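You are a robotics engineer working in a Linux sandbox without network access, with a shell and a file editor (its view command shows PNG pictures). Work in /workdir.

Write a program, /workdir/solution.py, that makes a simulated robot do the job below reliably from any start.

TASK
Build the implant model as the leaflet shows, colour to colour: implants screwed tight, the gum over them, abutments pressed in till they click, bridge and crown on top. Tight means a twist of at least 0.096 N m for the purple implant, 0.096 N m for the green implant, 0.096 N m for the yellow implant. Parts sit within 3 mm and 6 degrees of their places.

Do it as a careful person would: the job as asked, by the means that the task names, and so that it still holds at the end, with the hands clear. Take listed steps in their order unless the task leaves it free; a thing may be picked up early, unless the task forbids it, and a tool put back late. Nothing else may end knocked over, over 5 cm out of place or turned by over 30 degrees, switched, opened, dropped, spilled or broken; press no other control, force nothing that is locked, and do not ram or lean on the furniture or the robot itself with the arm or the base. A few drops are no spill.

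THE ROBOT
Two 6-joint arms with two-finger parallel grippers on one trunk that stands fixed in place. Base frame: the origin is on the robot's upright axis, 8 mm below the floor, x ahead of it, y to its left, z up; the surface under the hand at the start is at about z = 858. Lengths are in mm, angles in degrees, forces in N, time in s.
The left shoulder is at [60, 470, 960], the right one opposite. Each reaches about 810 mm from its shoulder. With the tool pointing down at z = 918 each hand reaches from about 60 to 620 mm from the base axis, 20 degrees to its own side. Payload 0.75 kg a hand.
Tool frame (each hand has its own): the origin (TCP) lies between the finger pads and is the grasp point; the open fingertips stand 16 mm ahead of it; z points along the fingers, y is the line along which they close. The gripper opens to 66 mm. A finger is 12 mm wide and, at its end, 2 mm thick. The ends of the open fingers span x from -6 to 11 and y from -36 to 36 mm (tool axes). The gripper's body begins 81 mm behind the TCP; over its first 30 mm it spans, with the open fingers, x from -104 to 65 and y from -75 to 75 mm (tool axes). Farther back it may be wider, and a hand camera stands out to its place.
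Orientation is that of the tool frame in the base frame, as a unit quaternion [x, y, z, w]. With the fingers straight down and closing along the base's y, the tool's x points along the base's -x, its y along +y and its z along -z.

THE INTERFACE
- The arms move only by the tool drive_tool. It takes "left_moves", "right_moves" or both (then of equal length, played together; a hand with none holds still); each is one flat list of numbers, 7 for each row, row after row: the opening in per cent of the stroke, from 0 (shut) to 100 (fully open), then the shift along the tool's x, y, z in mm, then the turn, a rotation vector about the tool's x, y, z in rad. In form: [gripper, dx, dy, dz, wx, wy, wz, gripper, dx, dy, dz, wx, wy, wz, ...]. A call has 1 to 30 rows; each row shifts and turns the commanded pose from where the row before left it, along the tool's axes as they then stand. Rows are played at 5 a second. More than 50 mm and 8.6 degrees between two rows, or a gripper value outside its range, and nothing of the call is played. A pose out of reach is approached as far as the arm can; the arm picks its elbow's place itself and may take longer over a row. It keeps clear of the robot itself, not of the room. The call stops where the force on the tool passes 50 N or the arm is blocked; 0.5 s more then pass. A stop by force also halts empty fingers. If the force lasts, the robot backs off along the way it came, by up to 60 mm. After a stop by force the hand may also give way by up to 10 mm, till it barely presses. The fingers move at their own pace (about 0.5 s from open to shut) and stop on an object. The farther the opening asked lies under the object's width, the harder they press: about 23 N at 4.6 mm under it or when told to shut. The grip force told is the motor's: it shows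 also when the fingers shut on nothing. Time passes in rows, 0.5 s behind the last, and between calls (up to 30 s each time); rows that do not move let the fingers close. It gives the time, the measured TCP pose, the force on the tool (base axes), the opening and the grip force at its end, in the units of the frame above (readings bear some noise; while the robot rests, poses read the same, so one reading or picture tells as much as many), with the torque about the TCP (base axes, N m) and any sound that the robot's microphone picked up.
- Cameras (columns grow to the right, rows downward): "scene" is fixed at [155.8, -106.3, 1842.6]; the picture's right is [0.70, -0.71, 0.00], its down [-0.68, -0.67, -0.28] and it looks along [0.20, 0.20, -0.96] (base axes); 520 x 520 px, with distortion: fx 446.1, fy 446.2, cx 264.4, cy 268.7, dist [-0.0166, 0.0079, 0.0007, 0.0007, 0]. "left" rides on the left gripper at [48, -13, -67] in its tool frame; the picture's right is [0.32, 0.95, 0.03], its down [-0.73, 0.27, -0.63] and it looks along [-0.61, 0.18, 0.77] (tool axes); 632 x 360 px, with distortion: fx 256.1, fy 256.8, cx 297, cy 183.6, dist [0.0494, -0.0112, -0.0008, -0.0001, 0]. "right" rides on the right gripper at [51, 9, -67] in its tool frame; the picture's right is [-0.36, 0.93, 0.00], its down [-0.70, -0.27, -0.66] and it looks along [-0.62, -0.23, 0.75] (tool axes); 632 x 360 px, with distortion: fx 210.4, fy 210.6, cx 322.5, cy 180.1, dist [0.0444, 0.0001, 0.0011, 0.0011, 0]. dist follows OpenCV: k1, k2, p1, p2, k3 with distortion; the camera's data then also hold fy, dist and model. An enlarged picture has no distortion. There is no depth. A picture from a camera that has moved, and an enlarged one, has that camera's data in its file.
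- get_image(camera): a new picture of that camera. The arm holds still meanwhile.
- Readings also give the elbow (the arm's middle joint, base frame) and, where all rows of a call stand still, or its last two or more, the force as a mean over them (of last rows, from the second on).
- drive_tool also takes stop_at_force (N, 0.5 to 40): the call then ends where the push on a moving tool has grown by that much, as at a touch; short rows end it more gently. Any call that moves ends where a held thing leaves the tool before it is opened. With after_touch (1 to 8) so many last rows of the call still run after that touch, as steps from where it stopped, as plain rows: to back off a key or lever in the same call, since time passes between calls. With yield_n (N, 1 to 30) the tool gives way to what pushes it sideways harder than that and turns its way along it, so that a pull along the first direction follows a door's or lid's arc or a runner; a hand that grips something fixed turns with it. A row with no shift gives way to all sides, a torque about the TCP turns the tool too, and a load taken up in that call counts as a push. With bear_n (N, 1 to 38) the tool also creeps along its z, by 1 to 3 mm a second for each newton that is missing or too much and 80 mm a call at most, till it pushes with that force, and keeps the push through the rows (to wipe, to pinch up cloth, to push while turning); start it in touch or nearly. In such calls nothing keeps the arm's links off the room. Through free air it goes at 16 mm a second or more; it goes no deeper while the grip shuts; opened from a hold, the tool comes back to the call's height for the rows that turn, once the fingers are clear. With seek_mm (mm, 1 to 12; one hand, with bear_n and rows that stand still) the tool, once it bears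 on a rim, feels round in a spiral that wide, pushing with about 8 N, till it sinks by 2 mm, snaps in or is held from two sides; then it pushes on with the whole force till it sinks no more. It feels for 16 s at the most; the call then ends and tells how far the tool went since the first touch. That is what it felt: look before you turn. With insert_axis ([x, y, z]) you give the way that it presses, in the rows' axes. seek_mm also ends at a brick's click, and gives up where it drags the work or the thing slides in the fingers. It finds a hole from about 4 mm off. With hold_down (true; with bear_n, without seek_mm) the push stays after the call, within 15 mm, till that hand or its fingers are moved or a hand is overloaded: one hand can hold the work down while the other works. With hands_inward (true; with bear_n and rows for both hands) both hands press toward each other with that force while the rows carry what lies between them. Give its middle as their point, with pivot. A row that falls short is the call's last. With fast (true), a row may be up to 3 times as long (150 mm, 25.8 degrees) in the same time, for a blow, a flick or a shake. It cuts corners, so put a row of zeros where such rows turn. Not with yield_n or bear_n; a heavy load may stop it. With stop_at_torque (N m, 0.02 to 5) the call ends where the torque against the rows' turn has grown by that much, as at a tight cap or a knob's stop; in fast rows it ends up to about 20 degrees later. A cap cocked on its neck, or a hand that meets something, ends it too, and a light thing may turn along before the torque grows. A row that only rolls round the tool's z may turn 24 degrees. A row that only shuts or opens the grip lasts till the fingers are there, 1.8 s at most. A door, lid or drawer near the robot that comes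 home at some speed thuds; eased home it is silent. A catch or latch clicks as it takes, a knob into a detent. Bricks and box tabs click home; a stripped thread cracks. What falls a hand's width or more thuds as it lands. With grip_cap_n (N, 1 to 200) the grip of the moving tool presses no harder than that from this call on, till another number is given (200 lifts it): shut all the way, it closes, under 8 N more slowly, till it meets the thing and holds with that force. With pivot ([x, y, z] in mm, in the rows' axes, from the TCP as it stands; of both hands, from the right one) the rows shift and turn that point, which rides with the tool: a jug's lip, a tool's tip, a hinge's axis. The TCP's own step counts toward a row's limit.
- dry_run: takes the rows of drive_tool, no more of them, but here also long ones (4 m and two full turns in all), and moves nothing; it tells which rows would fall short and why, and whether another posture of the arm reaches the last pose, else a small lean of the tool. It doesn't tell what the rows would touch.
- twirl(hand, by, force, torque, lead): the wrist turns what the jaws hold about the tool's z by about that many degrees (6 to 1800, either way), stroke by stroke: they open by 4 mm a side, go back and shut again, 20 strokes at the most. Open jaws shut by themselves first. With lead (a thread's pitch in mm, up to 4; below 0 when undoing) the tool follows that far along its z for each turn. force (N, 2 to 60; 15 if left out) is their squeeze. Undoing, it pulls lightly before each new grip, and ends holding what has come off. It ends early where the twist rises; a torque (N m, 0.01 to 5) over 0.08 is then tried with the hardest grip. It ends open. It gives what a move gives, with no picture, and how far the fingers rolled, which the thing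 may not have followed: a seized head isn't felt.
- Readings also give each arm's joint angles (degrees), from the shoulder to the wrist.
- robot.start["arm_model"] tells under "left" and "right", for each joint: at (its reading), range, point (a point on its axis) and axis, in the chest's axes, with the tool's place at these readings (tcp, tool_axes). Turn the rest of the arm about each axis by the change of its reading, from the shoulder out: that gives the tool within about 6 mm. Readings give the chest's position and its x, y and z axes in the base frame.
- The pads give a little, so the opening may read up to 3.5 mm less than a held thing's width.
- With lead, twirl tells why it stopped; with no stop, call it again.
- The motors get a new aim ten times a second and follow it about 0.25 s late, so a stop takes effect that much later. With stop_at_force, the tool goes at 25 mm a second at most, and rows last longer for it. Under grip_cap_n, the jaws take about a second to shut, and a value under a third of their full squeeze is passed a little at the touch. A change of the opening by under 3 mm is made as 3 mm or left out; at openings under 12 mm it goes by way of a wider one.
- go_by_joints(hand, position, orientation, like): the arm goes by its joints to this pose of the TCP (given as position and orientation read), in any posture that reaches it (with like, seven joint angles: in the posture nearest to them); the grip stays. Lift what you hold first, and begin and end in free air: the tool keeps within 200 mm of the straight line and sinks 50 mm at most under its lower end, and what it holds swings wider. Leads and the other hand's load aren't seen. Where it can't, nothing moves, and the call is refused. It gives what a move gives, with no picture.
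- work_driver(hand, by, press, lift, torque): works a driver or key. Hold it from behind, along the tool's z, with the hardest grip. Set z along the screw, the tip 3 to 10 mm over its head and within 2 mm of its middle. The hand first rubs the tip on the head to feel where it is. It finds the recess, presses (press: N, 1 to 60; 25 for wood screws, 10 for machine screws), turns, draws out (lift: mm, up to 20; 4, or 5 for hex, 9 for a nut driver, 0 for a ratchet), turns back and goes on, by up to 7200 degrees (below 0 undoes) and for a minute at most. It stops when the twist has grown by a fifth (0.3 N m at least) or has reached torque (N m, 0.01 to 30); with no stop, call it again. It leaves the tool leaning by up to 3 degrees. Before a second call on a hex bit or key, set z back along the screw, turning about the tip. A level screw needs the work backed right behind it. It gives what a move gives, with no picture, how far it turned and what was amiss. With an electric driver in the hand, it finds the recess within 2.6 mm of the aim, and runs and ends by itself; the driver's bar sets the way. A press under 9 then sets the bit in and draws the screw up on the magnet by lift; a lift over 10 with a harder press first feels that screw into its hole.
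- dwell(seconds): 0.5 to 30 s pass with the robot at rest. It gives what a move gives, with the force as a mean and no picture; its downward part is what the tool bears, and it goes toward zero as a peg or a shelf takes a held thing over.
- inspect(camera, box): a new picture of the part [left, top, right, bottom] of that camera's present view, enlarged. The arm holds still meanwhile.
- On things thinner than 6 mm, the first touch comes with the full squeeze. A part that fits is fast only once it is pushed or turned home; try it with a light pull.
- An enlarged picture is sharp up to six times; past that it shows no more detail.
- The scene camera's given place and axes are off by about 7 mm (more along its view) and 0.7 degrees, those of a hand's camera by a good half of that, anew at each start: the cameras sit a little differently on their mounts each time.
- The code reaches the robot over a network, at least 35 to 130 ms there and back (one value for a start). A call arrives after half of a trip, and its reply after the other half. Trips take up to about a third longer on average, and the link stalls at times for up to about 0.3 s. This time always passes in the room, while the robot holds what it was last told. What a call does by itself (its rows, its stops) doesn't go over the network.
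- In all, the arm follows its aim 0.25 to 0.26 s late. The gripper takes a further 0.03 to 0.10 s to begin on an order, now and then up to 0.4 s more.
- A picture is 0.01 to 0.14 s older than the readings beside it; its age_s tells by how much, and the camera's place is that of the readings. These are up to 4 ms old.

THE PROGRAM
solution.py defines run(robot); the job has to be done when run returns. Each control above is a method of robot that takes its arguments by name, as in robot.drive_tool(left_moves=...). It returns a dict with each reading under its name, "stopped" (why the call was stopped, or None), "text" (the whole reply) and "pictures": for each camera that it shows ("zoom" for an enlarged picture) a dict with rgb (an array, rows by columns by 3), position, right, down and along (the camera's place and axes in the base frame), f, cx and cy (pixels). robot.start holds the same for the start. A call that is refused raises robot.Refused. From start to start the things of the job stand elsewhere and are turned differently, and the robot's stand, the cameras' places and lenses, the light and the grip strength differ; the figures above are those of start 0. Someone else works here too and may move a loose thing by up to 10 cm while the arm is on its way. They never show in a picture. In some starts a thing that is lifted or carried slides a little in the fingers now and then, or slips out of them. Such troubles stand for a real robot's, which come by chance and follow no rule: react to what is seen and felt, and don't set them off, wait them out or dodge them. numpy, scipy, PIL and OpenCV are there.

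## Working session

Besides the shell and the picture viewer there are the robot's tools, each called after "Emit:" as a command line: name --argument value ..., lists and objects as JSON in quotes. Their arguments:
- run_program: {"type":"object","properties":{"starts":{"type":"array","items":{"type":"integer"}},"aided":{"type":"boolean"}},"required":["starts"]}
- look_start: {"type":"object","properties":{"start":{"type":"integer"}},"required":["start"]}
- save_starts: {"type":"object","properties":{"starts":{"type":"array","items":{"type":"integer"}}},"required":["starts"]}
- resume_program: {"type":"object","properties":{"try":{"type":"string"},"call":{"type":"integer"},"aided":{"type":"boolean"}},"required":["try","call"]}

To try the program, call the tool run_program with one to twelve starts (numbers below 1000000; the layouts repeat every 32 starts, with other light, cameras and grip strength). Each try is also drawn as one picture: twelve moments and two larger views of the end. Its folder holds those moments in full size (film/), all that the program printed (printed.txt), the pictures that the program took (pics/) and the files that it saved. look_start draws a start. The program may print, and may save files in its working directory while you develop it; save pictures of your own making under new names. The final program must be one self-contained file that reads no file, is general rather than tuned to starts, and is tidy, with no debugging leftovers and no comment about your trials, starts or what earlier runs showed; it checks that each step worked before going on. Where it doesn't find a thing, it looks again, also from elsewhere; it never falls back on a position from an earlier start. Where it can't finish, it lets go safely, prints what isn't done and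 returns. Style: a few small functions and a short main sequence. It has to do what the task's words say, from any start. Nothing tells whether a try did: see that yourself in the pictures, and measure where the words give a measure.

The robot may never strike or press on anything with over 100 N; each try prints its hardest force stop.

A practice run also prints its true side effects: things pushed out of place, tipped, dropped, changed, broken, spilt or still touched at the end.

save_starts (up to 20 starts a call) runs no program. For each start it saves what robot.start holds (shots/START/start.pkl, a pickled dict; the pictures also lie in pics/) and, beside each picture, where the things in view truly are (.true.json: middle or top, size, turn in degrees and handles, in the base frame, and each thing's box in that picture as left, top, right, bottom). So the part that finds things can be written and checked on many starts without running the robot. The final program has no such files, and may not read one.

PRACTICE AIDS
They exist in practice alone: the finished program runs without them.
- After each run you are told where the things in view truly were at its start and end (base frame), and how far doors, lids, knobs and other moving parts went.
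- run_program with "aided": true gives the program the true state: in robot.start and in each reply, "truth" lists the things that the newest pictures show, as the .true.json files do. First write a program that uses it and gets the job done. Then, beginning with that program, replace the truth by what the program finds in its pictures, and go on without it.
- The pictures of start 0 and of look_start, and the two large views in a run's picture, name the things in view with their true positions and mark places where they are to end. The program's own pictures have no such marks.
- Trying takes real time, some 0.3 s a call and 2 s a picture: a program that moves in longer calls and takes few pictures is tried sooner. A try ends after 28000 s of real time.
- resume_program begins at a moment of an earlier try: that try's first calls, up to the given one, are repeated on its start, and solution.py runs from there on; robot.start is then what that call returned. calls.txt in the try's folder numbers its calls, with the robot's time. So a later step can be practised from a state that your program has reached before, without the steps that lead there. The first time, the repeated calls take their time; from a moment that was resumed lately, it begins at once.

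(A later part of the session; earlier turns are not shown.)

```bash
cd /workdir && cat src/60_bench.py src/70_plan.py
```

```text
# ---------------------------------------------------------------- the bench: what is where, and ways between it


class Trouble(Exception):
    """A step that can't be done."""


class Bench:
    def __init__(self, robot):
        self.robot, self.scene = robot, Camera(robot, "scene")
        self.arms = [Arm(robot, "left"), Arm(robot, "right")]
        self.things = make_things()
        self.jaw, self.table, self.top, self.fences = self.things["jaw"], 850.0, None, []

    def other(self, arm):
        return self.arms[arm is self.arms[0]]

    def grow(self, factor):
        for thing in self.things.values():
            thing.resize(thing.scale * factor)

    def seat(self, part, level):
        """The pose of a part over its place, at a level above the jaw's top."""
        x = {"gum": 0, "bridge": 21, "crown": HOLE_X["yellow"]}.get(part.kind, HOLE_X.get(part.colour))
        return self.jaw.place @ pose(position=part.scale * np.array([x, 0, JAW_TOP + level]))

    def fix(self, part, level):
        """Notes a part as mounted; the gum counts as a piece of the jaw from then on."""
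        part.level, part.place = level, self.seat(part, level)
        if part.kind == "gum":
            self.jaw.models[0] += [(corners + JAW_TOP * Z, *rest) for corners, *rest in part.models[0]]
            self.jaw.colour, part.place = part.colour, None
            self.jaw.resize(self.jaw.scale)

    def found(self, thing, place):
        thing.place = place
        for part in self.things.values():
            if part.level is not None and part.place is not None:
                part.place = self.seat(part, part.level)

    def solids(self, *without):
        things = [(t.shape, t.place) for t in self.things.values() if t.place is not None and t not in without]
        return things + [body for arm in self.arms if arm not in without for body in arm.bodies()]

    def room(self, arm, joints, opening, without=(), load=None):
        """For each posture, the arm's least gap to the things, and to the table."""
        points, radii = arm.balls(joints, opening, load)
        flat, sizes = points.reshape(-1, 3), np.tile(radii, len(points))
        gaps = [shape.room(place, flat, sizes) for shape, place in self.solids(arm, *without) + self.fences]
        return np.min(gaps, axis=0).reshape(len(points), -1).min(1), (points[..., 2] - radii).min(1) - self.table


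def routes(arm, goal):
    yield [goal]
    for lift in (25, 50, 90, 150):
        yield [arm.dipped((arm.joints + goal) / 2, -lift), goal]
        yield [arm.dipped(arm.joints, -lift), arm.dipped(goal, -lift), goal]
    for lift, shoulder, elbow in itertools.product((50, 120), (-15, -40), (80, 110)):
        tucked = [np.r_[end[0], shoulder, elbow, end[3:]] for end in (arm.joints, goal)]
        yield [arm.dipped(arm.joints, -lift), *tucked, arm.dipped(goal, -lift), goal]


def travel(bench, arm, goal):
    """Takes an arm to a posture by the lowest way that keeps clear of everything."""
    best, least = None, 12.0
    for route in routes(arm, goal):
        postures = subdivide(np.array([arm.joints, *route]))
        things, table = bench.room(arm, postures, arm.width, [arm.held], arm.load())
        gaps = np.minimum(things, table - 8)
        gone = np.r_[0, np.cumsum(abs(np.diff(postures, axis=0)).max(1))]
        lack = np.max(np.minimum(18, np.minimum(gaps[0] + gone / 2, gaps[-1] + (gone[-1] - gone) / 2)) - gaps)
        if lack < least:
            best, least = route, lack
        if lack < 1:
            break
    return best is not None and arm.follow(best, .7 if arm.held else 1)


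def park(bench, *arms):
    for arm in arms or bench.arms:
        if abs(arm.joints - arm.parked).max() > 8 and not travel(bench, arm, arm.parked):
            raise Trouble(f"the {arm.name} arm found no free way back")


# ---------------------------------------------------------------- finding things

AREAS = {"jaw": (3000, 25000), "gum": (1500, 16000), "bridge": (1500, 12000), "crown": (400, 5000),
         "stand": (1200, 25000), "lamp": (2000, 16000), "implant": (60, 2500), "abutment": (40, 2000)}


def recognise(bench, thing, view, spot, way):
    """Tries the attitudes of a thing on the patch near a spot; returns the best pose and its score."""
    view.behind(bench.solids(thing))
    reach, best = .7 * thing.shape.radius, (None, 0)
    slack = [10, 10, 10, 20, 20, 20] if thing.round else [15, 15, 4, 1, 1, 10]
    for rotations, doubt in ((thing.attitudes, 0), (thing.odd, .04)):
        guesses = [overlay(thing.shape, thing.resting(turn(Z, way) @ rotation, spot, bench.table), view, reach)
                   for rotation in rotations]
        for guess, _ in sorted(guesses, key=lambda guess: -guess[1])[:6]:
            place, score = thing.fit(guess, view, slack, 4 + reach / 10)
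            if .3 < score < .8:
                place, score = thing.fit(place, view, slack, 3)
            seen, whole = outline(thing.shape, place, view)
            score *= min(1, len(seen) / (.4 * whole + 1))
            if score - doubt > best[1]:
                best = grounded(bench, thing, place, view), score - doubt
            if best[1] > .85:
                return best
    return best


def grounded(bench, thing, place, view):
    """A far view tells distance poorly: what seems to be nearly on the table is slid on to it along the sight line."""
    height, sight = apply(place, thing.shape.corners)[:, 2].min() - bench.table, place[:3, 3] - view.eye
    return shifted(place, -height * sight / sight[2]) if norm(sight) > 400 and height < 8 else place


def search(bench, thing, camera, views):
    """Looks closely at each patch in the views that may be the thing; sets its place if it is found."""
    level, radius = bench.table + min(thing.shape.half[2], 25), min(thing.shape.radius, 120)
    spots, best = [], (None, .33 if thing.kind == "lamp" else .6)
    for view in views:
        for spot, way in blobs(view.behind(bench.solids(thing)), thing.colour, level, AREAS[thing.kind]):
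            if 200 < spot[0] < 800 and all(norm(spot - other) > 12 for other, _ in spots):
                spots.append((spot, way))
    for spot, way in sorted(spots, key=lambda s: norm(s[0] - ([350, 0, 0] if thing.place is None else thing.middle()))):
        best = max(best, recognise(bench, thing, camera.look([spot], 1.2 * radius + 15), spot, way), key=lambda f: f[1])
        if best[1] > .8:
            break
    if best[0] is not None:
        bench.found(thing, best[0])
    return best[0] is not None


def overview(bench):
    return [bench.scene.look([[480, y, bench.table]], 290, balance=True) for y in (0, 300, -280)]


def find_leaflet(bench):
    leaflet, behind = bench.things["leaflet"], bench.jaw.place[:3, 3] + [260, 120, 0]
    view, found = bench.scene.look([behind + 100 * Z], 380).behind(bench.solids(leaflet)), []
    for scale, yaw in itertools.product((.95, .975, 1, 1.025), range(-110, -69, 10)):
        leaflet.resize(scale)
        guess = overlay(leaflet.shape, pose(turn(Z, yaw), behind), view, 160)[0]
        found.append((*leaflet.fit(overlay(leaflet.shape, guess, view, 40)[0], view, [40, 40, 3, 1, 1, 8], 25), scale))
    leaflet.place, _, scale = max(found, key=lambda f: f[1])
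    leaflet.resize(scale)


def survey(bench):
    find_leaflet(bench)
    views = overview(bench)
    for kind in ("stand", "lamp", "gum", "bridge", "crown", "implant", "abutment"):
        for thing in bench.things.values():
            if thing.kind == kind:
                search(bench, thing, bench.scene, views)
    feet = np.vstack([t.corners() for t in bench.things.values() if t.place is not None])[:, :2]
    bench.fences, bench.top = [], Piece([(*foot, z) for foot in feet[ConvexHull(feet).vertices] for z in (0, 2000)])


def stays(bench, thing, views):
    """Whether one of the views shows a thing where it is thought to be."""
    return thing.place is not None and any(
        fit(thing.shape, thing.place, view.behind(bench.solids(thing)), [2, 2, 1, 1, 1, 2], 3)[1] > .6
        for view in views if view.holds(view.project(thing.middle())))


def sweep(bench, thing):
    """Looks for a thing with the hands' cameras, all over the table."""
    spots = [bench.jaw.place[:3, 3] + [x, y, 0] for x in (0, 140) for y in range(-375, 400, 150)]
    for spot in sorted(spots, key=lambda spot: spot[1] if thing.place is None else norm(spot - thing.middle())):
        arm = min(bench.arms, key=lambda arm: norm(arm.shoulder - spot))
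        park(bench, bench.other(arm))
        postures = viewpoints(bench, arm, spot, (200, 300))
        for posture in sorted(postures, key=lambda joints: (arm.tool_at(joints) @ arm.camera.mount)[2, 2])[:1]:
            if travel(bench, arm, posture) and search(bench, thing, arm.camera, [arm.camera.look()]):
                return True
    return False


def refresh(bench, wanted):
    """With the arms out of the way, finds again whatever is no longer in its place."""
    park(bench)
    views = overview(bench)
    for thing in bench.things.values():
        if thing.level is None and thing.kind not in ("leaflet", "lamp") and not stays(bench, thing, views):
            if not search(bench, thing, bench.scene, views) and thing is wanted and not sweep(bench, thing):
                raise Trouble(f"the {thing.name} was not found")


# ---------------------------------------------------------------- calibration on the jaw


def viewpoints(bench, arm, target, distances):
    """Free postures in which the hand's camera faces the target."""
    random = np.random.default_rng(0)
    facing = Rotation.random(20000, rng=random).as_matrix()
    eyes = target - facing[:, :, 2] * random.uniform(*distances, (len(facing), 1))
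    tools = pose(facing @ turn(X, -12), eyes) @ inv(arm.camera.mount)
    postures = arm.solve(tools)
    postures = postures[(joint_margin(postures) > 4) & (facing[:, 2, 2] < -.5) & (tools[:, 2, 2] < -.4)][:500]
    return postures[np.minimum(*bench.room(arm, postures, WIDEST, [arm.held], arm.load())) > 22] if len(postures) else []


def unlike(postures, start, count):
    """Some of the postures, as different from each other as may be."""
    chosen = [start]
    for _ in range(min(count, len(postures))):
        apart = norm((postures[:, None] - chosen) * [3, 2, 2, 1, 1.5, .4], axis=2).min(1)
        chosen.append(postures[apart.argmax()])
    return chosen[1:]


def sight_jaw(bench, arm):
    """Pictures the jaw from all round; returns the joints and the jaw's pose in the camera for each view."""
    jaw, sights, fingers = bench.jaw, [], []
    postures = unlike(viewpoints(bench, arm, jaw.middle(), (180, 300)), arm.joints, 12)
    while postures:
        postures.sort(key=lambda joints: abs(joints - arm.joints).max())
        if not travel(bench, arm, postures.pop(0)):
            continue
        view = arm.camera.look(balance=True).behind(arm.bodies())
        place = overlay(jaw.shape, jaw.place, view, 60)[0]
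        for reach in (12, 8, 3):
            place, score = jaw.fit(place, view, [20, 20, 20, 5, 5, 5], reach)
        if score > .6:
            sights.append((arm, arm.joints, inv(view.camera) @ place))
        place, score = fit(fingertips(arm.width), arm.tool, view.behind([]), [4, 4, 4, .3, .3, .3], 8)
        fingers.append(inv(view.camera) @ place)
    park(bench, arm)
    return sights, np.median(fingers, axis=0)[:3, 3]


def calibrate(bench):
    """Finds the joints' offsets, the cameras' true seats, the things' size and the table's height."""
    jaw, cameras = bench.jaw, [arm.camera for arm in bench.arms] + [bench.scene]
    view = bench.scene.look(jaw.corners(), 15).behind(bench.solids(jaw))
    from_above = inv(view.camera) @ jaw.fit(jaw.place, view, [20, 20, 40, 3, 3, 3], 5)[0]
    (left, right), fingers = zip(*[sight_jaw(bench, arm) for arm in bench.arms])
    sights, weights = left + right, np.ones((len(left + right), 1))

    def unpack(x):
        mounts = [moved(camera.mount, step) for camera, step in zip(cameras, x[12:30].reshape(3, 6))]
        return x[:12].reshape(2, 6), mounts, pose(turn(Z, x[33]), x[30:33]), 1 + x[34] / 100

    def misses(x):
        offsets, mounts, place, growth = unpack(x)
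        seen = [(arm.tool_at(joints + offsets[bench.arms.index(arm)]) @ mounts[bench.arms.index(arm)], sight)
                for arm, joints, sight in sights] + [(mounts[2], from_above)]
        out = np.array([gap(place, camera @ pose(sight[:3, :3], growth * sight[:3, 3])) for camera, sight in seen])
        return np.r_[np.ravel(out[:-1] * weights / np.repeat([.5, .25], 3)), out[-1] / [1, 1, 2, .4, .4, .1],
                     np.ravel([apply(mount, seen) for mount, seen in zip(mounts, fingers)]) / .5,
                     x[:30] / ([1, .7, .7, 3, 3, 3] * 2 + [4, 4, 4, .5, .5, .5] * 2 + [8, 8, 12, .7, .7, .7])]

    x = np.r_[np.zeros(30), jaw.place[:3, 3], heading(jaw.place[:, 0]), 0]
    for _ in range(3):
        result = least_squares(misses, x, method="lm", x_scale=1.0, max_nfev=300)
        x, spread = result.x, norm(result.fun[:6 * len(sights)].reshape(-1, 6), axis=1, keepdims=True) / weights
        weights = 1 / np.hypot(1, (spread / 4) ** 2)
    offsets, mounts, jaw.place, growth = unpack(x)
    for camera, mount in zip(cameras, mounts):
        camera.mount = mount
    for arm, offset in zip(bench.arms, offsets):
        arm.offsets = arm.offsets + offset
        arm.note(arm.reply)
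    bench.grow(growth)
    bench.table = jaw.place[2, 3]
    return min(len(left), len(right)) > 4 and np.median(spread) < 4


def prepare(bench):
    for arm in bench.arms:
        arm.jump(arm.parked + arm.lag(arm.parked, np.zeros(6, int)))
    for _ in range(3):
        if not search(bench, bench.jaw, bench.scene, overview(bench)):
            continue
        depth = bench.scene.mount[:3, 3] - bench.jaw.place[:3, 3]
        growth = (bench.scene.mount[2, 3] - bench.table) / depth[2]
        bench.jaw.place = shifted(bench.jaw.place, (1 - growth) * depth)
        bench.grow(growth)
        bench.fences = [(Shape(fence_model()), pose(turn(Z, -90), bench.jaw.place[:3, 3]))]
        if calibrate(bench):
            return survey(bench)
    raise Trouble("the jaw model was not seen well enough")


# ---------------------------------------------------------------- choosing grasps

HOVER = 24.0
Grasp = collections.namedtuple("Grasp", "tool width merit")
Reach = collections.namedtuple("Reach", "score arm tool opening width place")
ROOMY, CRAMPED = [(7, 0)], [(7, 0), (3.5, 0), (5, 3), (5, -3), (7, 7), (7, -7), (8, 10), (8, -10)]


def grasp(point, facing, lean, roll, depth):
    """The tool's pose on a part: the pads close on a point, `depth` mm ahead of the TCP."""
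    return pose(turn(Z, facing) @ turn(X, roll) @ turn(Y, 180 + lean), point) @ pose(position=(-3.3, 0, -depth))


def round_grasps(part):
    """Across the part, or end to end. Each seat: height, radius, the leans from the axis, depths and merit."""
    size = COLOURS.index(part.colour)
    seats = {"implant": [(37, 12, 0, 180, (6, 9), 0), (19, 7 + size, 75, 180, (8,), -3)],
             "abutment": [(22.5, 7, 0, 90, (9.5,), 0), (10.5, 11, 0, 180, (8, 11), -3)]}[part.kind]
    for height, radius, least, most, depths, merit in seats:
        for lean, depth in itertools.product(np.arange(-172.5, 181, 7.5), depths):
            if least <= abs(lean) <= most:
                yield Grasp(grasp(height * part.scale * Z, 0, lean, 0, depth), 2 * radius * part.scale,
                            merit - .4 * (depth - depths[0]))
    for facing, depth in itertools.product((0, 180), (9, 12)):
        yield Grasp(pose(turn(X, 90), part.shape.middle) @ grasp(0 * Z, facing, 0, 0, depth), 2 * part.shape.half[2], -8)


def flat_grasps(part):
    """Each seat: place along the part, facing and merit."""
    seats, height, width, depth = {"gum": ([(15, 0, 0), (40, 0, -2), (-42, 0, -2)], 8, 48, 10),
                                   "bridge": ([(0, 0, 0), (42, 0, -3), (-42, 0, -3)], 16, 38, 6),
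                                   "crown": ([(0, 0, 0), (0, 90, -3)], 16, 37.5, 6)}[part.kind]
    for (x, facing, merit), flip, lean, roll in itertools.product(seats, (0, 180), range(-50, 51, 10), (0, -12, 12)):
        yield Grasp(grasp(np.array([x, 0, height]) * part.scale, facing + flip, lean, roll, depth),
                    width * part.scale, merit - abs(roll) / 2)


@functools.lru_cache(None)
def grasps(part):
    return Grasp(*map(np.array, zip(*(round_grasps if part.round else flat_grasps)(part))))


def twins(part, place):
    """The poses in which the part looks just the same."""
    if part.round:
        place = pose(turn(Z, heading(place[:, 2])) @ turn(Y, angle(place[:3, 2], Z)), place[:3, 3])
    return place @ pose(turn(Z, np.arange(0, 360, 15 if part.round else 360 if part.kind == "gum" else 180)))


def raised(tools, height):
    """Tool poses drawn up in the plane of the fingers."""
    up = Z - tools[..., :3, 1] * tools[..., 2:3, 1]
    return pose(tools[..., :3, :3], tools[..., :3, 3] + height * up / norm(up, axis=-1, keepdims=True))


def reaches(bench, arm, part, place, spreads=ROOMY, only=None, roll=.55):
    """For each grasp of the part at that place, the best way for the arm to have it, if there is one.

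    spreads: the gaps that the open fingers may leave on each side, with a sideways shift."""
    holds = grasps(part)
    which = np.arange(len(holds.tool)) if only is None else np.array(list(only), int)
    tools = (twins(part, place)[:, None] @ holds.tool[which]).reshape(-1, 4, 4)
    which = np.resize(which, len(tools))
    keep = (tools[:, 2, 2] < -.05) & (abs(tools[:, 2, 1]) < roll)
    tools, which, found = tools[keep], which[keep], {}
    for side, shift in spreads if keep.any() else ():
        moved_over = tools @ pose(position=shift * Y)
        postures = np.array([arm.solve(raised(moved_over, height)) for height in (0, 9, HOVER)])
        margins = joint_margin(postures).min(0)
        for width in set(holds.width[which[margins > 0]]):
            some, opening = np.flatnonzero((margins > 0) & (holds.width[which] == width)), min(width + 2 * side, WIDEST)
            gaps, floor = np.reshape(bench.room(arm, postures[:, some].reshape(-1, 6), opening, [part]), (2, 3, -1)).min(1)
            lean = np.degrees(np.arccos(-tools[some, 2, 2].clip(-1)))
            scores = (holds.merit[which[some]] + 4 * np.log(gaps.clip(.1, 8) / 8) + (margins[some].clip(0, 10) - 10) / 4
                      - (lean / 50) ** 2 - 6 * abs(tools[some, 2, 1]) - abs(shift) / 2 - abs(side - 7) / 2 + floor.clip(None, 0))
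            for k, score, free in zip(some, scores, (gaps > .8) & (floor > -1.5)):
                if free and (which[k] not in found or score > found[which[k]].score):
                    found[which[k]] = Reach(score, arm, moved_over[k], opening, width, place)
    return found


def best_pair(takes, puts):
    """The best (score, take, put) that share a grasp; a take near the arm's posture is preferred."""
    pairs = [(takes[k].score + puts[k].score + 3 * (norm(gap(takes[k].arm.tool, raised(takes[k].tool, HOVER))) < 12),
              takes[k], puts[k]) for k in takes.keys() & puts.keys()]
    return max(pairs, key=lambda pair: pair[0], default=(-99, None, None))


def free_places(bench, part):
    """Resting poses on the table, clear of everything, in random order."""
    random = np.random.default_rng(int(bench.arms[0].reply["clock"]))
    spots = bench.jaw.place[:3, 3] + random.uniform([-100, -330, 15], [150, 400, 15], (600, 3))
    sizes = np.full(len(spots), part.shape.half[1] + 12)
    gaps = np.min([shape.room(place, spots, sizes) for shape, place in bench.solids(part, *bench.arms)], axis=0)
    spots = spots[(gaps > 18) & (bench.top.room(spots, 0 * sizes) < -25)]
    spots = spots[np.argsort(norm(spots - bench.jaw.place[:3, 3], axis=1) * random.uniform(.2, 1, len(spots)))]
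    for spot in np.repeat(spots, 3, axis=0):
        place = part.resting(turn(Z, random.uniform(0, 360)) @ part.attitudes[0], spot, bench.table)
        points = apply(place, part.shape.corners[::5])
        if min(shape.room(at, points, 0 * points[:, 0]).min() for shape, at in bench.solids(part, *bench.arms)) > 14:
            yield place


def plan_move(bench, part, goal):
    """A take and a put: straight to the goal, or else to a place on the table from which the goal can be reached."""
    takes = {arm: reaches(bench, arm, part, part.place, CRAMPED) for arm in bench.arms}
    puts = {arm: reaches(bench, arm, part, goal, [(4, 0)], roll=.1) for arm in bench.arms}
    best = max((best_pair(takes[arm], puts[arm]) for arm in bench.arms), key=lambda pair: pair[0])
    for count, place in enumerate(itertools.islice(free_places(bench, part), 400)):
        if best[0] > -8 - count / 20:
            break
        there = {arm: reaches(bench, arm, part, place, only=takes[arm].keys() | puts[arm].keys(), roll=.1 if part.round else .3)
                 for arm in bench.arms}
        onward = max(best_pair(there[arm], puts[arm])[0] for arm in bench.arms)
        for arm in bench.arms:
            score, take, put = best_pair(takes[arm], there[arm])
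            best = max(best, (score / 2 + max(onward, -50 - abs(place[1, 3]) / 20) - 3, take, put), key=lambda pair: pair[0])
    return best[1:]
```

```bash
cd /workdir && cat src/80_handle.py src/90_task.py; cat exp/all.py; cat dev/hooks.py; cat build.py; cat sub.py; cat o.sh
```

```text
# ---------------------------------------------------------------- handling


def refit(thing, view, slack, axes=np.eye(3)):
    """Fits a thing from where it is thought to be, or else from where its colours are."""
    found = thing.fit(thing.place, view, slack, 4, axes)
    if found[1] < .8:
        start = thing.fit(overlay(thing.shape, thing.place, view, 15)[0], view, slack, 8, axes)[0]
        found = max(found, thing.fit(start, view, slack, 4, axes), key=lambda f: f[1])
    return found


def glimpse(bench, arm, thing):
    """Measures a thing anew with the hand's camera; tells whether it was about where it was thought to be."""
    view = arm.camera.look(thing.corners(), 10).behind(bench.solids(thing))
    found = refit(thing, view, [5, 5, 3, 10, 10, 10] if thing.round else [5, 5, 3, .5, .5, 5])
    if found[1] < .7 and thing is not bench.jaw:
        found = max(found, recognise(bench, thing, view, thing.middle(), heading(thing.place[:, 0])), key=lambda f: f[1])
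    if found[1] > .55:
        bench.found(thing, found[0])
    return found[1] > .55


def sight(bench, arm, thing):
    """Measures a thing with the hand's camera, from elsewhere if it can't be seen from here."""
    if glimpse(bench, arm, thing):
        return True
    here = arm.joints
    postures = viewpoints(bench, arm, thing.middle(), (150, 240))
    postures = sorted(postures, key=lambda joints: norm((joints - here) * [3, 2, 2, 1, 1, .7]))[:30:10]
    return any(travel(bench, arm, joints) and glimpse(bench, arm, thing) for joints in postures) and travel(bench, arm, here)


def check_hold(bench, arm):
    """Measures how the part sits between the pads; tells whether it is still there."""
    part = arm.held
    view = arm.camera.look(part.corners(), 10).behind(bench.solids(part))
    place, score = refit(part, view, [2, .5, 2, 1.5, 6, 1.5], arm.tool[:3, :3])
    if score > .55:
        part.place, arm.grasp = place, inv(arm.tool) @ place
    return score > .55 and arm.width > 5


def descend(arm, tool, height, tolerance):
    """Lines the hand up over a pose, then sinks on to it."""
    above = raised(tool, height)
    if abs(tool[2, 1]) < .1:
        above = arm.tool_at(arm.dipped(arm.solve(tool), -height))
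    arm.settle(above, [tolerance, tolerance, 4, 2, 2, 2])
    arm.follow([arm.joints + arm.solve(tool) - arm.solve(above)], .15)
    return arm.settle(tool, [1.5, 1.5, 1.2, 3, 3, 3], tries=5)


def take_up(bench, part, take):
    arm = take.arm
    descend(arm, take.tool, HOVER, 1.0)
    arm.grip(0)
    if abs(arm.width - take.width + 1.5) < 4.5:
        arm.held, arm.grasp = part, inv(arm.tool) @ part.place
        arm.grasp[1, 3] -= apply(arm.grasp, part.shape.middle)[1]
        arm.dip(-45, .3)
        if check_hold(bench, arm):
            return True
        arm.dip(43, .3)
    let_go(arm, take.opening)
    return False


def let_go(arm, opening, height=40):
    arm.held = None
    arm.grip(opening)
    arm.dip(-height, .3)


def approach(bench, reach, height=HOVER):
    park(bench, bench.other(reach.arm))
    return travel(bench, reach.arm, reach.arm.solve(raised(reach.tool, height)))


def fetch(bench, part, goal):
    """Takes a part in hand, planning anew after each close look; returns where it is to be put."""
    take, put = plan_move(bench, part, goal)
    for _ in range(4):
        if take is None:
            return None
        take.arm.opening = take.opening
        if not approach(bench, take) or not glimpse(bench, take.arm, part):
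            return None
        take, put = plan_move(bench, part, goal)
        if take and norm(gap(take.arm.tool, raised(take.tool, HOVER))) < 16:
            take.arm.opening = take.opening
            return put if take_up(bench, part, take) else None
    return None


def tool_for(arm, place, like):
    """The tool pose, nearest to a given one, that brings the held part to a place."""
    held = like @ arm.grasp
    if arm.held.round:
        return pose(swing(held[:3, 2], place[:3, 2]) @ held[:3, :3], place[:3, 3]) @ inv(arm.grasp)
    return min(twins(arm.held, place), key=lambda twin: norm(gap(twin, held)[3:])) @ inv(arm.grasp)


def set_down(bench, part, put):
    arm = put.arm
    tool = tool_for(arm, put.place, put.tool)
    if not travel(bench, arm, arm.dipped(arm.solve(tool), -HOVER)):
        raise Trouble(f"no free way to put the {part.name} down")
    arm.dip(part.corners()[:, 2].min() - bench.table + 2)
    let_go(arm, put.opening)


def put_away(bench):
    """Lays whatever is still in a hand on a free spot of the table."""
    for arm in bench.arms:
        part = arm.held
        if part and arm.width > 5:
            like = min(range(len(grasps(part).tool)), key=lambda k: min(
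                norm(gap(twin @ grasps(part).tool[k], arm.tool)) for twin in twins(part, part.place)))
            puts = (reaches(bench, arm, part, place, only=[like], roll=.2) for place in free_places(bench, part))
            set_down(bench, part, next(put[like] for put in puts if put))
        arm.held = None


# ---------------------------------------------------------------- the steps of the job

PITCH, THREAD, TIGHT = 4, 10.5, .3
ENTRY = {"implant": 0, "gum": HEAD_HEIGHT, "abutment": HEAD_HEIGHT, "bridge": 35, "crown": 35}
SEATED = {"implant": THREAD - SHANK_LENGTH, "gum": 0, "abutment": HEAD_HEIGHT - PIN_LENGTH, "bridge": 17, "crown": 17}


def height(bench, part):
    """How far the part is above its seat."""
    return (inv(bench.seat(part, SEATED[part.kind])) @ part.place)[2, 3]


def press(bench, arm, part):
    """Pushes the held part down; tells whether it went home, an abutment with a click."""
    clicks, way = part.kind == "abutment", ENTRY[part.kind] - SEATED[part.kind]
    for force in range(0, 48 if clicks else 9, 3):
        if clicks and any(sound in arm.reply["text"] for sound in ("snap", "click")):
            return True
        if height(bench, part) > .55 * way if clicks and force > 9 else not clicks and height(bench, part) < 1:
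            break
        arm.push(3, part.middle())
    return not clicks and height(bench, part) < 4


def sits(bench, arm, part):
    """Whether the part, now let go, is seen level on its seat."""
    view = arm.camera.look(part.corners(), 10).behind(bench.solids(part))
    part.place, score = refit(part, view, [3, 3, 2, 3, 3, 5])
    off = min((gap(twin, part.place) for twin in twins(part, bench.seat(part, SEATED[part.kind]))), key=norm)
    return score > .4 and np.all(abs(off) < [3.5, 3.5, 5, 4.5, 4.5, 4])


def insert(bench, part, put):
    """Lowers the held part on to its place and lets go once it sits there."""
    arm = put.arm

    def above(clearance, aside=(0, 0, 0)):
        tool = tool_for(arm, bench.seat(part, ENTRY[part.kind] - 3), put.tool)
        return arm.dipped(arm.solve(shifted(tool, aside)), -3 - clearance)

    for aside in (0 * X, 0 * X, 1.5 * X, -1.5 * X, 1.5 * Y, -1.5 * Y):
        hover = max((above(32, side * part.round * put.tool[:3, 1]) for side in (-26, 26)), key=joint_margin)
        if not (travel(bench, arm, hover) and check_hold(bench, arm) and sight(bench, arm, bench.jaw)):
            return False
        arm.follow([above(28), above(5)], .3)
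        arm.settle(arm.tool_at(above(5, aside)), [.5, .5, 2, 1.2, 1.2, 4 if part.round else .5], arm.grasp[:3, 3])
        arm.dip(height(bench, part))
        home = press(bench, arm, part)
        arm.ease()
        if home:
            let_go(arm, put.opening)
            return part.round or sits(bench, arm, part)
        arm.follow([above(12)], .2)
    return False


def on_head(arm, part, lean, rolls):
    """Postures that hold an implant's head, the hand leaning and rolled round the implant by these angles."""
    facings = pose(turn(Z, heading(part.middle() - arm.shoulder) - np.asarray(rolls)), part.place[:3, 3])
    return arm.solve(facings @ grasp(40 * part.scale * Z, 0, -lean, 0, 10.5))


def longest_stroke(bench, part):
    """The arm, its lean and the first and last angle of the longest free stroke round an implant."""
    found, rolls = [], np.arange(-160, 161, 4)
    for arm, lean in itertools.product(bench.arms, range(0, 46, 5)):
        postures = on_head(arm, part, lean, rolls)
        free = (joint_margin(postures) > 0) & (bench.room(arm, postures, 34, [part, *bench.arms])[0] > 1)
        first, last = max(rolls[~free & (rolls <= 0)], default=-164) + 4, min(rolls[~free & (rolls >= 0)], default=164) - 4
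        if last - first > 30:
            found.append((last - first - 2 * lean, arm, lean, first, last))
    if not found:
        raise Trouble(f"the {part.name} is out of reach for turning")
    return max(found, key=lambda stroke: stroke[0])[1:]


def twist(arm):
    return -np.dot(arm.reply[f"{arm.name}_moment"], arm.tool[:3, 2])


def stroke(bench, arm, part, lean, roll, last):
    """Turns the gripped implant on, in ever smaller steps as it comes home; tells whether it is tight."""
    firm = False
    while roll < last:
        step = min(1.5 if firm else 8 if part.level < 2.5 - SHANK_LENGTH else 48, last - roll)
        bench.fix(part, max(part.level - PITCH * step / 360, -SHANK_LENGTH))
        if not arm.follow(on_head(arm, part, lean, np.linspace(roll, roll + step, 7)[1:]), .8):
            break
        roll += step
        if firm and twist(arm) > TIGHT:
            return True
        if not firm and twist(arm) > .6 * TIGHT:
            firm = True
            arm.grip(0)
        firm = firm and twist(arm) > .3 * TIGHT
    return False


def tighten(bench, part):
    """Screws an implant in, stroke by stroke, until the wrist feels it tight."""
    arm, lean, first, last = longest_stroke(bench, part)
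    park(bench, bench.other(arm))
    arm.opening = 34
    for _ in range(1500 // (last - first) + 1):
        if not (travel(bench, arm, arm.dipped(on_head(arm, part, lean, first), -HOVER)) and sight(bench, arm, bench.jaw)):
            break
        descend(arm, arm.tool_at(on_head(arm, part, lean, first)), HOVER, 1.5)
        arm.grip(0, 12)
        gripped = abs(arm.width - 24 * part.scale + .7) < 2
        tight = gripped and stroke(bench, arm, part, lean, first, last)
        let_go(arm, 34, HOVER)
        if tight or not gripped:
            return tight
    return False


def mount(bench, part):
    """Gets a part on to its place from wherever it lies, by way of the table if it needs another grasp."""
    for attempt in range(12):
        refresh(bench, part)
        goal = bench.seat(part, max(SEATED[part.kind], -14))
        put = fetch(bench, part, goal)
        if put and put.place is not goal:
            set_down(bench, part, put)
        elif put and insert(bench, part, put):
            return bench.fix(part, SEATED[part.kind])
        put_away(bench)
    raise Trouble(f"the {part.name} would not go on its place")


def screw_in(bench, part):
    for attempt in range(3):
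        if tighten(bench, part):
            return bench.fix(part, -SHANK_LENGTH)
        refresh(bench, bench.jaw)
    raise Trouble(f"the {part.name} did not get tight")


def run(robot):
    bench = Bench(robot)
    steps = [f"{c} implant" for c in COLOURS] + ["gum"] + [f"{c} abutment" for c in COLOURS] + ["bridge", "crown"]
    try:
        prepare(bench)
        while steps:
            part = bench.things[steps[0]]
            mount(bench, part)
            if part.kind == "implant":
                screw_in(bench, part)
            steps.pop(0)
    except (Trouble, robot.Refused) as trouble:
        print(f"Stopped: {trouble}. Not done: {', '.join(steps)}.")
    put_away(bench)
    park(bench)

def quiet(name,good=True):
    def f(*a,o=globals()[name],**k):
        r=o(*a,**k)
        if bool(r)!=good: print('%s[%d %.0fs] %s%s ->'%(' '*DEPTH[0],SPY.n,SPY.clock,name,short(a)),r)
        return r
    globals()[name]=f
for n in ('glimpse','travel','check_hold','stays'): quiet(n)
trace('longest_stroke','sweep','press','sits');after('sits',lambda b,a,p:print('   sits',short(inv(b.seat(p,0))@p.place)));quiet('search')
_short=short
def short(v):
    if isinstance(v,Reach): return '<%.1f %s %s t%.0f o%.0f w%.0f>'%(v.score,v.arm.name,v.tool[:3,3].round(),180-angle(v.tool[:3,2],Z),v.opening,v.width)
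    return _short(v)
_pm=plan_move
def plan_move(b,p,g):
    t=time.time();r=_pm(b,p,g);print('  [%d] plan'%SPY.n,short(p.place),short(r),'GOAL' if r[1] and r[1].place is g else 'stage','%.1fs'%(time.time()-t));return r
trace('tighten','insert','set_down','mount',enter=True)
after('press',lambda b,a,p:st(a,'pressed'))
after('check_hold',lambda b,a:print('   [%d] grasp'%SPY.n,short(a.grasp),a.width))
TW={};_tw=twist
after('twist',lambda a:TW.update({SPY.n:round(100*_tw(a))}))
def ts(b,p): print('   tw',*list(TW.values())[-25:],'level',p.level);TW.clear()
after('tighten',ts)
after('refresh',lambda b,p:(compare(b,[p.name]),snapshot(b)))
after('prepare',lambda b:(print('scale',b.jaw.scale),compare(b)))
def verdict(b):
    overview(b);T=SPY.T;j=T.get('jawbone model')
    if not j: return
    s=j['size'][0]/210;R=turn(Z,j['yaw']);bad=[]
    for n,t in b.things.items():
        if t.kind not in SEATED: continue
        r=T.get(TRUE.get(n,n))
        if not r: bad.append(n+' unseen');continue
        x={"gum": 0, "bridge": 21, "crown": -63}.get(t.kind, HOLE_X.get(t.colour));z=57+dict(implant=-8,gum=7.5,abutment=20,bridge=33.5,crown=33.5)[t.kind]-28.5
        e=(np.array(r['centre'])-j['centre'])@R-s*np.array([x,0,z]);print('  V',n,e,r['tilt'],wrap(r['yaw']-j['yaw']))
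        if norm(e)>2.5 or r['tilt']>3: bad.append(n)
    print('VERDICT',bad or 'OK');print('VERDICT',bad or 'OK',file=sys.__stdout__)
_run=run;_Bench=Bench;RESUME=None
def run(robot):
    robot=begin(robot)
    class Bn(_Bench):
        def __new__(c,r):
            global B;globals()['Bench']=_Bench;B=restore(r,RESUME) if RESUME else _Bench(r);return B
    globals()['Bench']=Bn
    if RESUME:
        m,s=mount,screw_in
        globals().update(prepare=lambda b:0,mount=lambda b,p:p.level is None and m(b,p),screw_in=lambda b,p:p.level>-30 and s(b,p))
    try: _run(robot)
    except Exception: print(traceback.format_exc())
    verdict(B);print('real',time.time()-robot.t0)

# ======== DEV HOOKS
import sys,time,pickle,os,traceback
np.set_printoptions(precision=1,suppress=True,linewidth=200)
class Spy:
    def __init__(s,robot):
        s.robot=robot;s.n=0;s.start=robot.start;s.Refused=robot.Refused;s.T={};s.clock=0;s.see(robot.start);s.t0=time.time();s.pic=0
    def see(s,r):
        s.T.update({t['name']:t for t in r.get('truth') or []});s.clock=r.get('clock',s.clock)
    def __getattr__(s,name):
        def f(**k):
            s.n+=1;r=getattr(s.robot,name)(**k);s.see(r);s.pic+=name in('inspect','get_image')
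            extra=[l for l in r['text'].split('\n') if l and not l.startswith(('clock','left_','right_','chest','left joints','right joints'))] if name not in('inspect','get_image') else []
            if extra or r['stopped']: print('   <%d %s>'%(s.n,name),r['stopped'] or '',' | '.join(extra)[:400])
            return r
        return f
SPY=None
def short(v):
    if isinstance(v,(Thing,Arm,Camera)): return v.name
    if isinstance(v,np.ndarray) and v.shape==(4,4): return '%s t%.1f/%.0f h%.1f'%(v[:3,3],angle(v[:3,2],Z),heading(v[:3,2]),heading(v[:3,0]))
    if isinstance(v,float): return '%.2f'%v
    if isinstance(v,(Bench,View)): return ''
    if isinstance(v,(tuple,list)): return '('+' '.join(short(x) for x in v[:9]).strip()+')'
    return str(v)[:90]
DEPTH=[0]
def trace(*names,enter=False):
    for name in names:
        owner,_,n=name.rpartition('.')
        if not owner and n not in globals(): continue
        f=getattr(globals()[owner],n) if owner else globals()[n]
        def g(*a,f=f,n=n,**k):
            head=lambda:'%s[%d %.0fs] %s%s'%(' '*DEPTH[0],SPY.n,SPY.clock,n,short(a))
            if enter: print(head())
            DEPTH[0]+=1
            try: r=f(*a,**k)
            except Exception as e: print(' '*DEPTH[0],n,'RAISED',repr(e)[:200]);raise
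            finally: DEPTH[0]-=1
            if not enter: print(head(),'->',short(r))
            elif r is not None: print(' '*DEPTH[0],n,'->',short(r))
            return r
        setattr(globals()[owner],n,g) if owner else globals().update({n:g})
def drawn(v,items):
    im=np.ascontiguousarray(np.uint8(np.clip(v.rgb[:,:,::-1],0,255)))
    for sh,T in items:
        for u in v.project(apply(T,sh.between(outline(sh,T,v)[0]))): cv2.circle(im,(int(u[0]*16),int(u[1]*16)),16,(0,0,255),-1,cv2.LINE_AA,4)
    return im
_fit=Thing.fit;BEST={}
def fit_hook(self,start,view,*a):
    r=_fit(self,start,view,*a);key='fits/%04d_%s.jpg'%(SPY.n,self.name.replace(' ','_'))
    if r[1]>=BEST.get(key,0):
        BEST[key]=r[1];im=drawn(view,[(self.shapes[-1],r[0])]);cv2.putText(im,'%.2f'%r[1],(4,im.shape[0]-8),0,.8,(0,0,255),2);cv2.imwrite(key,im)
    return r
Thing.fit=fit_hook
TRUE={'jaw':'jawbone model','gum':'gum mask','bridge':'dental bridge','crown':'single crown','tall stand':'implant stand','low stand':'abutment stand','leaflet':'implant model leaflet'}
def compare(b,names=None):
    j=SPY.T.get('jawbone model');o=b.jaw.middle()-j['centre'] if j else np.zeros(3)
    for n,t in b.things.items():
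        if names and n not in names: continue
        r=SPY.T.get(TRUE.get(n,n))
        print('  =',n,None if t.place is None else short(t.place),*(['| err',None if t.place is None else t.middle()-o-r['centre'],'true',r['centre'],r['tilt'],r['yaw']] if r else []))
def snapshot(b):
    st=dict(table=b.table,things={n:{k:v for k,v in vars(t).items() if k not in('shape','shapes','models','attitudes','odd')} for n,t in b.things.items()},
      cams=[(c.mount,c.whites,c.whole) for c in [a.camera for a in b.arms]+[b.scene]],
      arms=[dict({k:getattr(a,k) for k in('offsets','slack','opening','grasp','aim')},held=a.held and a.held.name) for a in b.arms],
      reply={k:v for a in b.arms for k,v in a.reply.items() if k.startswith(a.name)},n=SPY.n,T=SPY.T,extra={k:v for k,v in vars(b).items() if k not in('robot','scene','arms','things','jaw','table','fences','top')},top=b.top.corners)
    pickle.dump(st,open('state_%d.pkl'%SPY.n,'wb'));print('SNAPSHOT',SPY.n)
def restore(robot,path):
    st=pickle.load(open(path,'rb'));robot.start={**st['reply'],'pictures':dict(zip(('left','right','scene'),[c[2] for c in st['cams']]))};robot.n=st['n'];robot.T={**st['T'],**robot.T}
    robot.start['clock']=0;b=Bench(robot);b.table=st['table'];b.top=Piece(st['top']);vars(b).update(st['extra'])
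    for n,d in st['things'].items(): vars(b.things[n]).update(d);b.things[n].resize(d['scale'])
    for c,d in zip([a.camera for a in b.arms]+[b.scene],st['cams']): c.mount,c.whites=d[:2]
    for a,d in zip(b.arms,st['arms']): vars(a).update(d);a.held=b.things.get(d['held']);a.note(robot.start)
    return b
def begin(robot):
    global SPY
    sys.stdout=open('out.txt','w',buffering=1);os.makedirs('fits',exist_ok=True);SPY=Spy(robot);return SPY
def st(arm,tag=''): print('   ',tag,SPY.n,'tool',short(arm.tool),'lag',np.round(arm.aim+arm.offsets-arm.joints,1),'w',arm.width,'F',arm.reply[arm.name+'_contact_force'],arm.reply[arm.name+'_moment'],arm.held and short(inv(B.seat(arm.held,0))@arm.held.place) or '')
def tr(b,*names):
    b.scene.look(b.jaw.corners(),20)
    print('    T',*[(n,r['centre'],r['tilt'],r['yaw']) for n in ('jaw',)+names for r in [SPY.T[TRUE.get(n,n)]]])
def after(name,f):
    owner,_,n=name.rpartition('.');o=getattr(globals()[owner],n) if owner else globals()[n]
    def g(*a,**k):
        r=o(*a,**k);f(*a);return r
    setattr(globals()[owner],n,g) if owner else globals().update({n:g})
import glob,sys
src=''.join(open(f).read() for f in sorted(glob.glob('/workdir/src/*.py'))).rstrip()+'\n'
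open('/workdir/dev/core.py','w').write(src)
if sys.argv[1:]==['final']: open('/workdir/solution.py','w').write(src)
elif sys.argv[1:]: open('/workdir/solution.py','w').write(src+open('/workdir/dev/hooks.py').read()+open('/workdir/exp/%s.py'%sys.argv[1]).read())
compile(src,'core','exec')
import dis,builtins,types
def names(c):
    for i in dis.get_instructions(c): yield i.opname,i.argval
    for k in c.co_consts:
        if isinstance(k,types.CodeType): yield from names(k)
N=[(o,a) for o,a in names(compile(open('/workdir/solution.py').read(),'s','exec')) if isinstance(a,str)]
und={a for o,a in N if o in('LOAD_GLOBAL','LOAD_NAME')}-{a for o,a in N if o in('STORE_NAME','STORE_GLOBAL')}-set(dir(builtins))
if und: print('UNDEFINED',und)
import glob
def sub(a,b):
    hits=[f for f in glob.glob('/workdir/src/*.py')+['/workdir/dev/hooks.py'] if a in open(f).read()]
    assert len(hits)==1,(len(hits),a)
    s=open(hits[0]).read();assert s.count(a)==1,(s.count(a),a);open(hits[0],'w').write(s.replace(a,b))
def redef(name,new):
    "replace a def (top-level or method) by new text"
    import re
    hits=[(f,m) for f in glob.glob('/workdir/src/*.py') for m in re.finditer(r'^( *)def %s\('%name,open(f).read(),re.M)]
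    ind=len(new)-len(new.lstrip(' '))
    if new: hits=[h for h in hits if len(h[1][1])==ind]
    assert len(hits)==1,(len(hits),name)
    f,m=hits[0];s=open(f).read();e=re.compile(r'\n+(?= {0,%d}[^ \n])|\n+\Z'%len(m[1])).search(s,m.end())
    open(f,'w').write(s[:m.start()]+(new.rstrip('\n')+s[e.start():] if new else s[e.end():]))
#!/bin/bash
cat runs/$1*/out.txt | uniq | cut -c1-${2:-230} | sed 's/\.0\b//g; s/  */ /g'
```

```bash
cd /workdir && python build.py all && df -h /workdir | tail -1 && du -sh runs
```

```text
/dev/vda        252G  2.4G   79G   3% /
877M	runs
```

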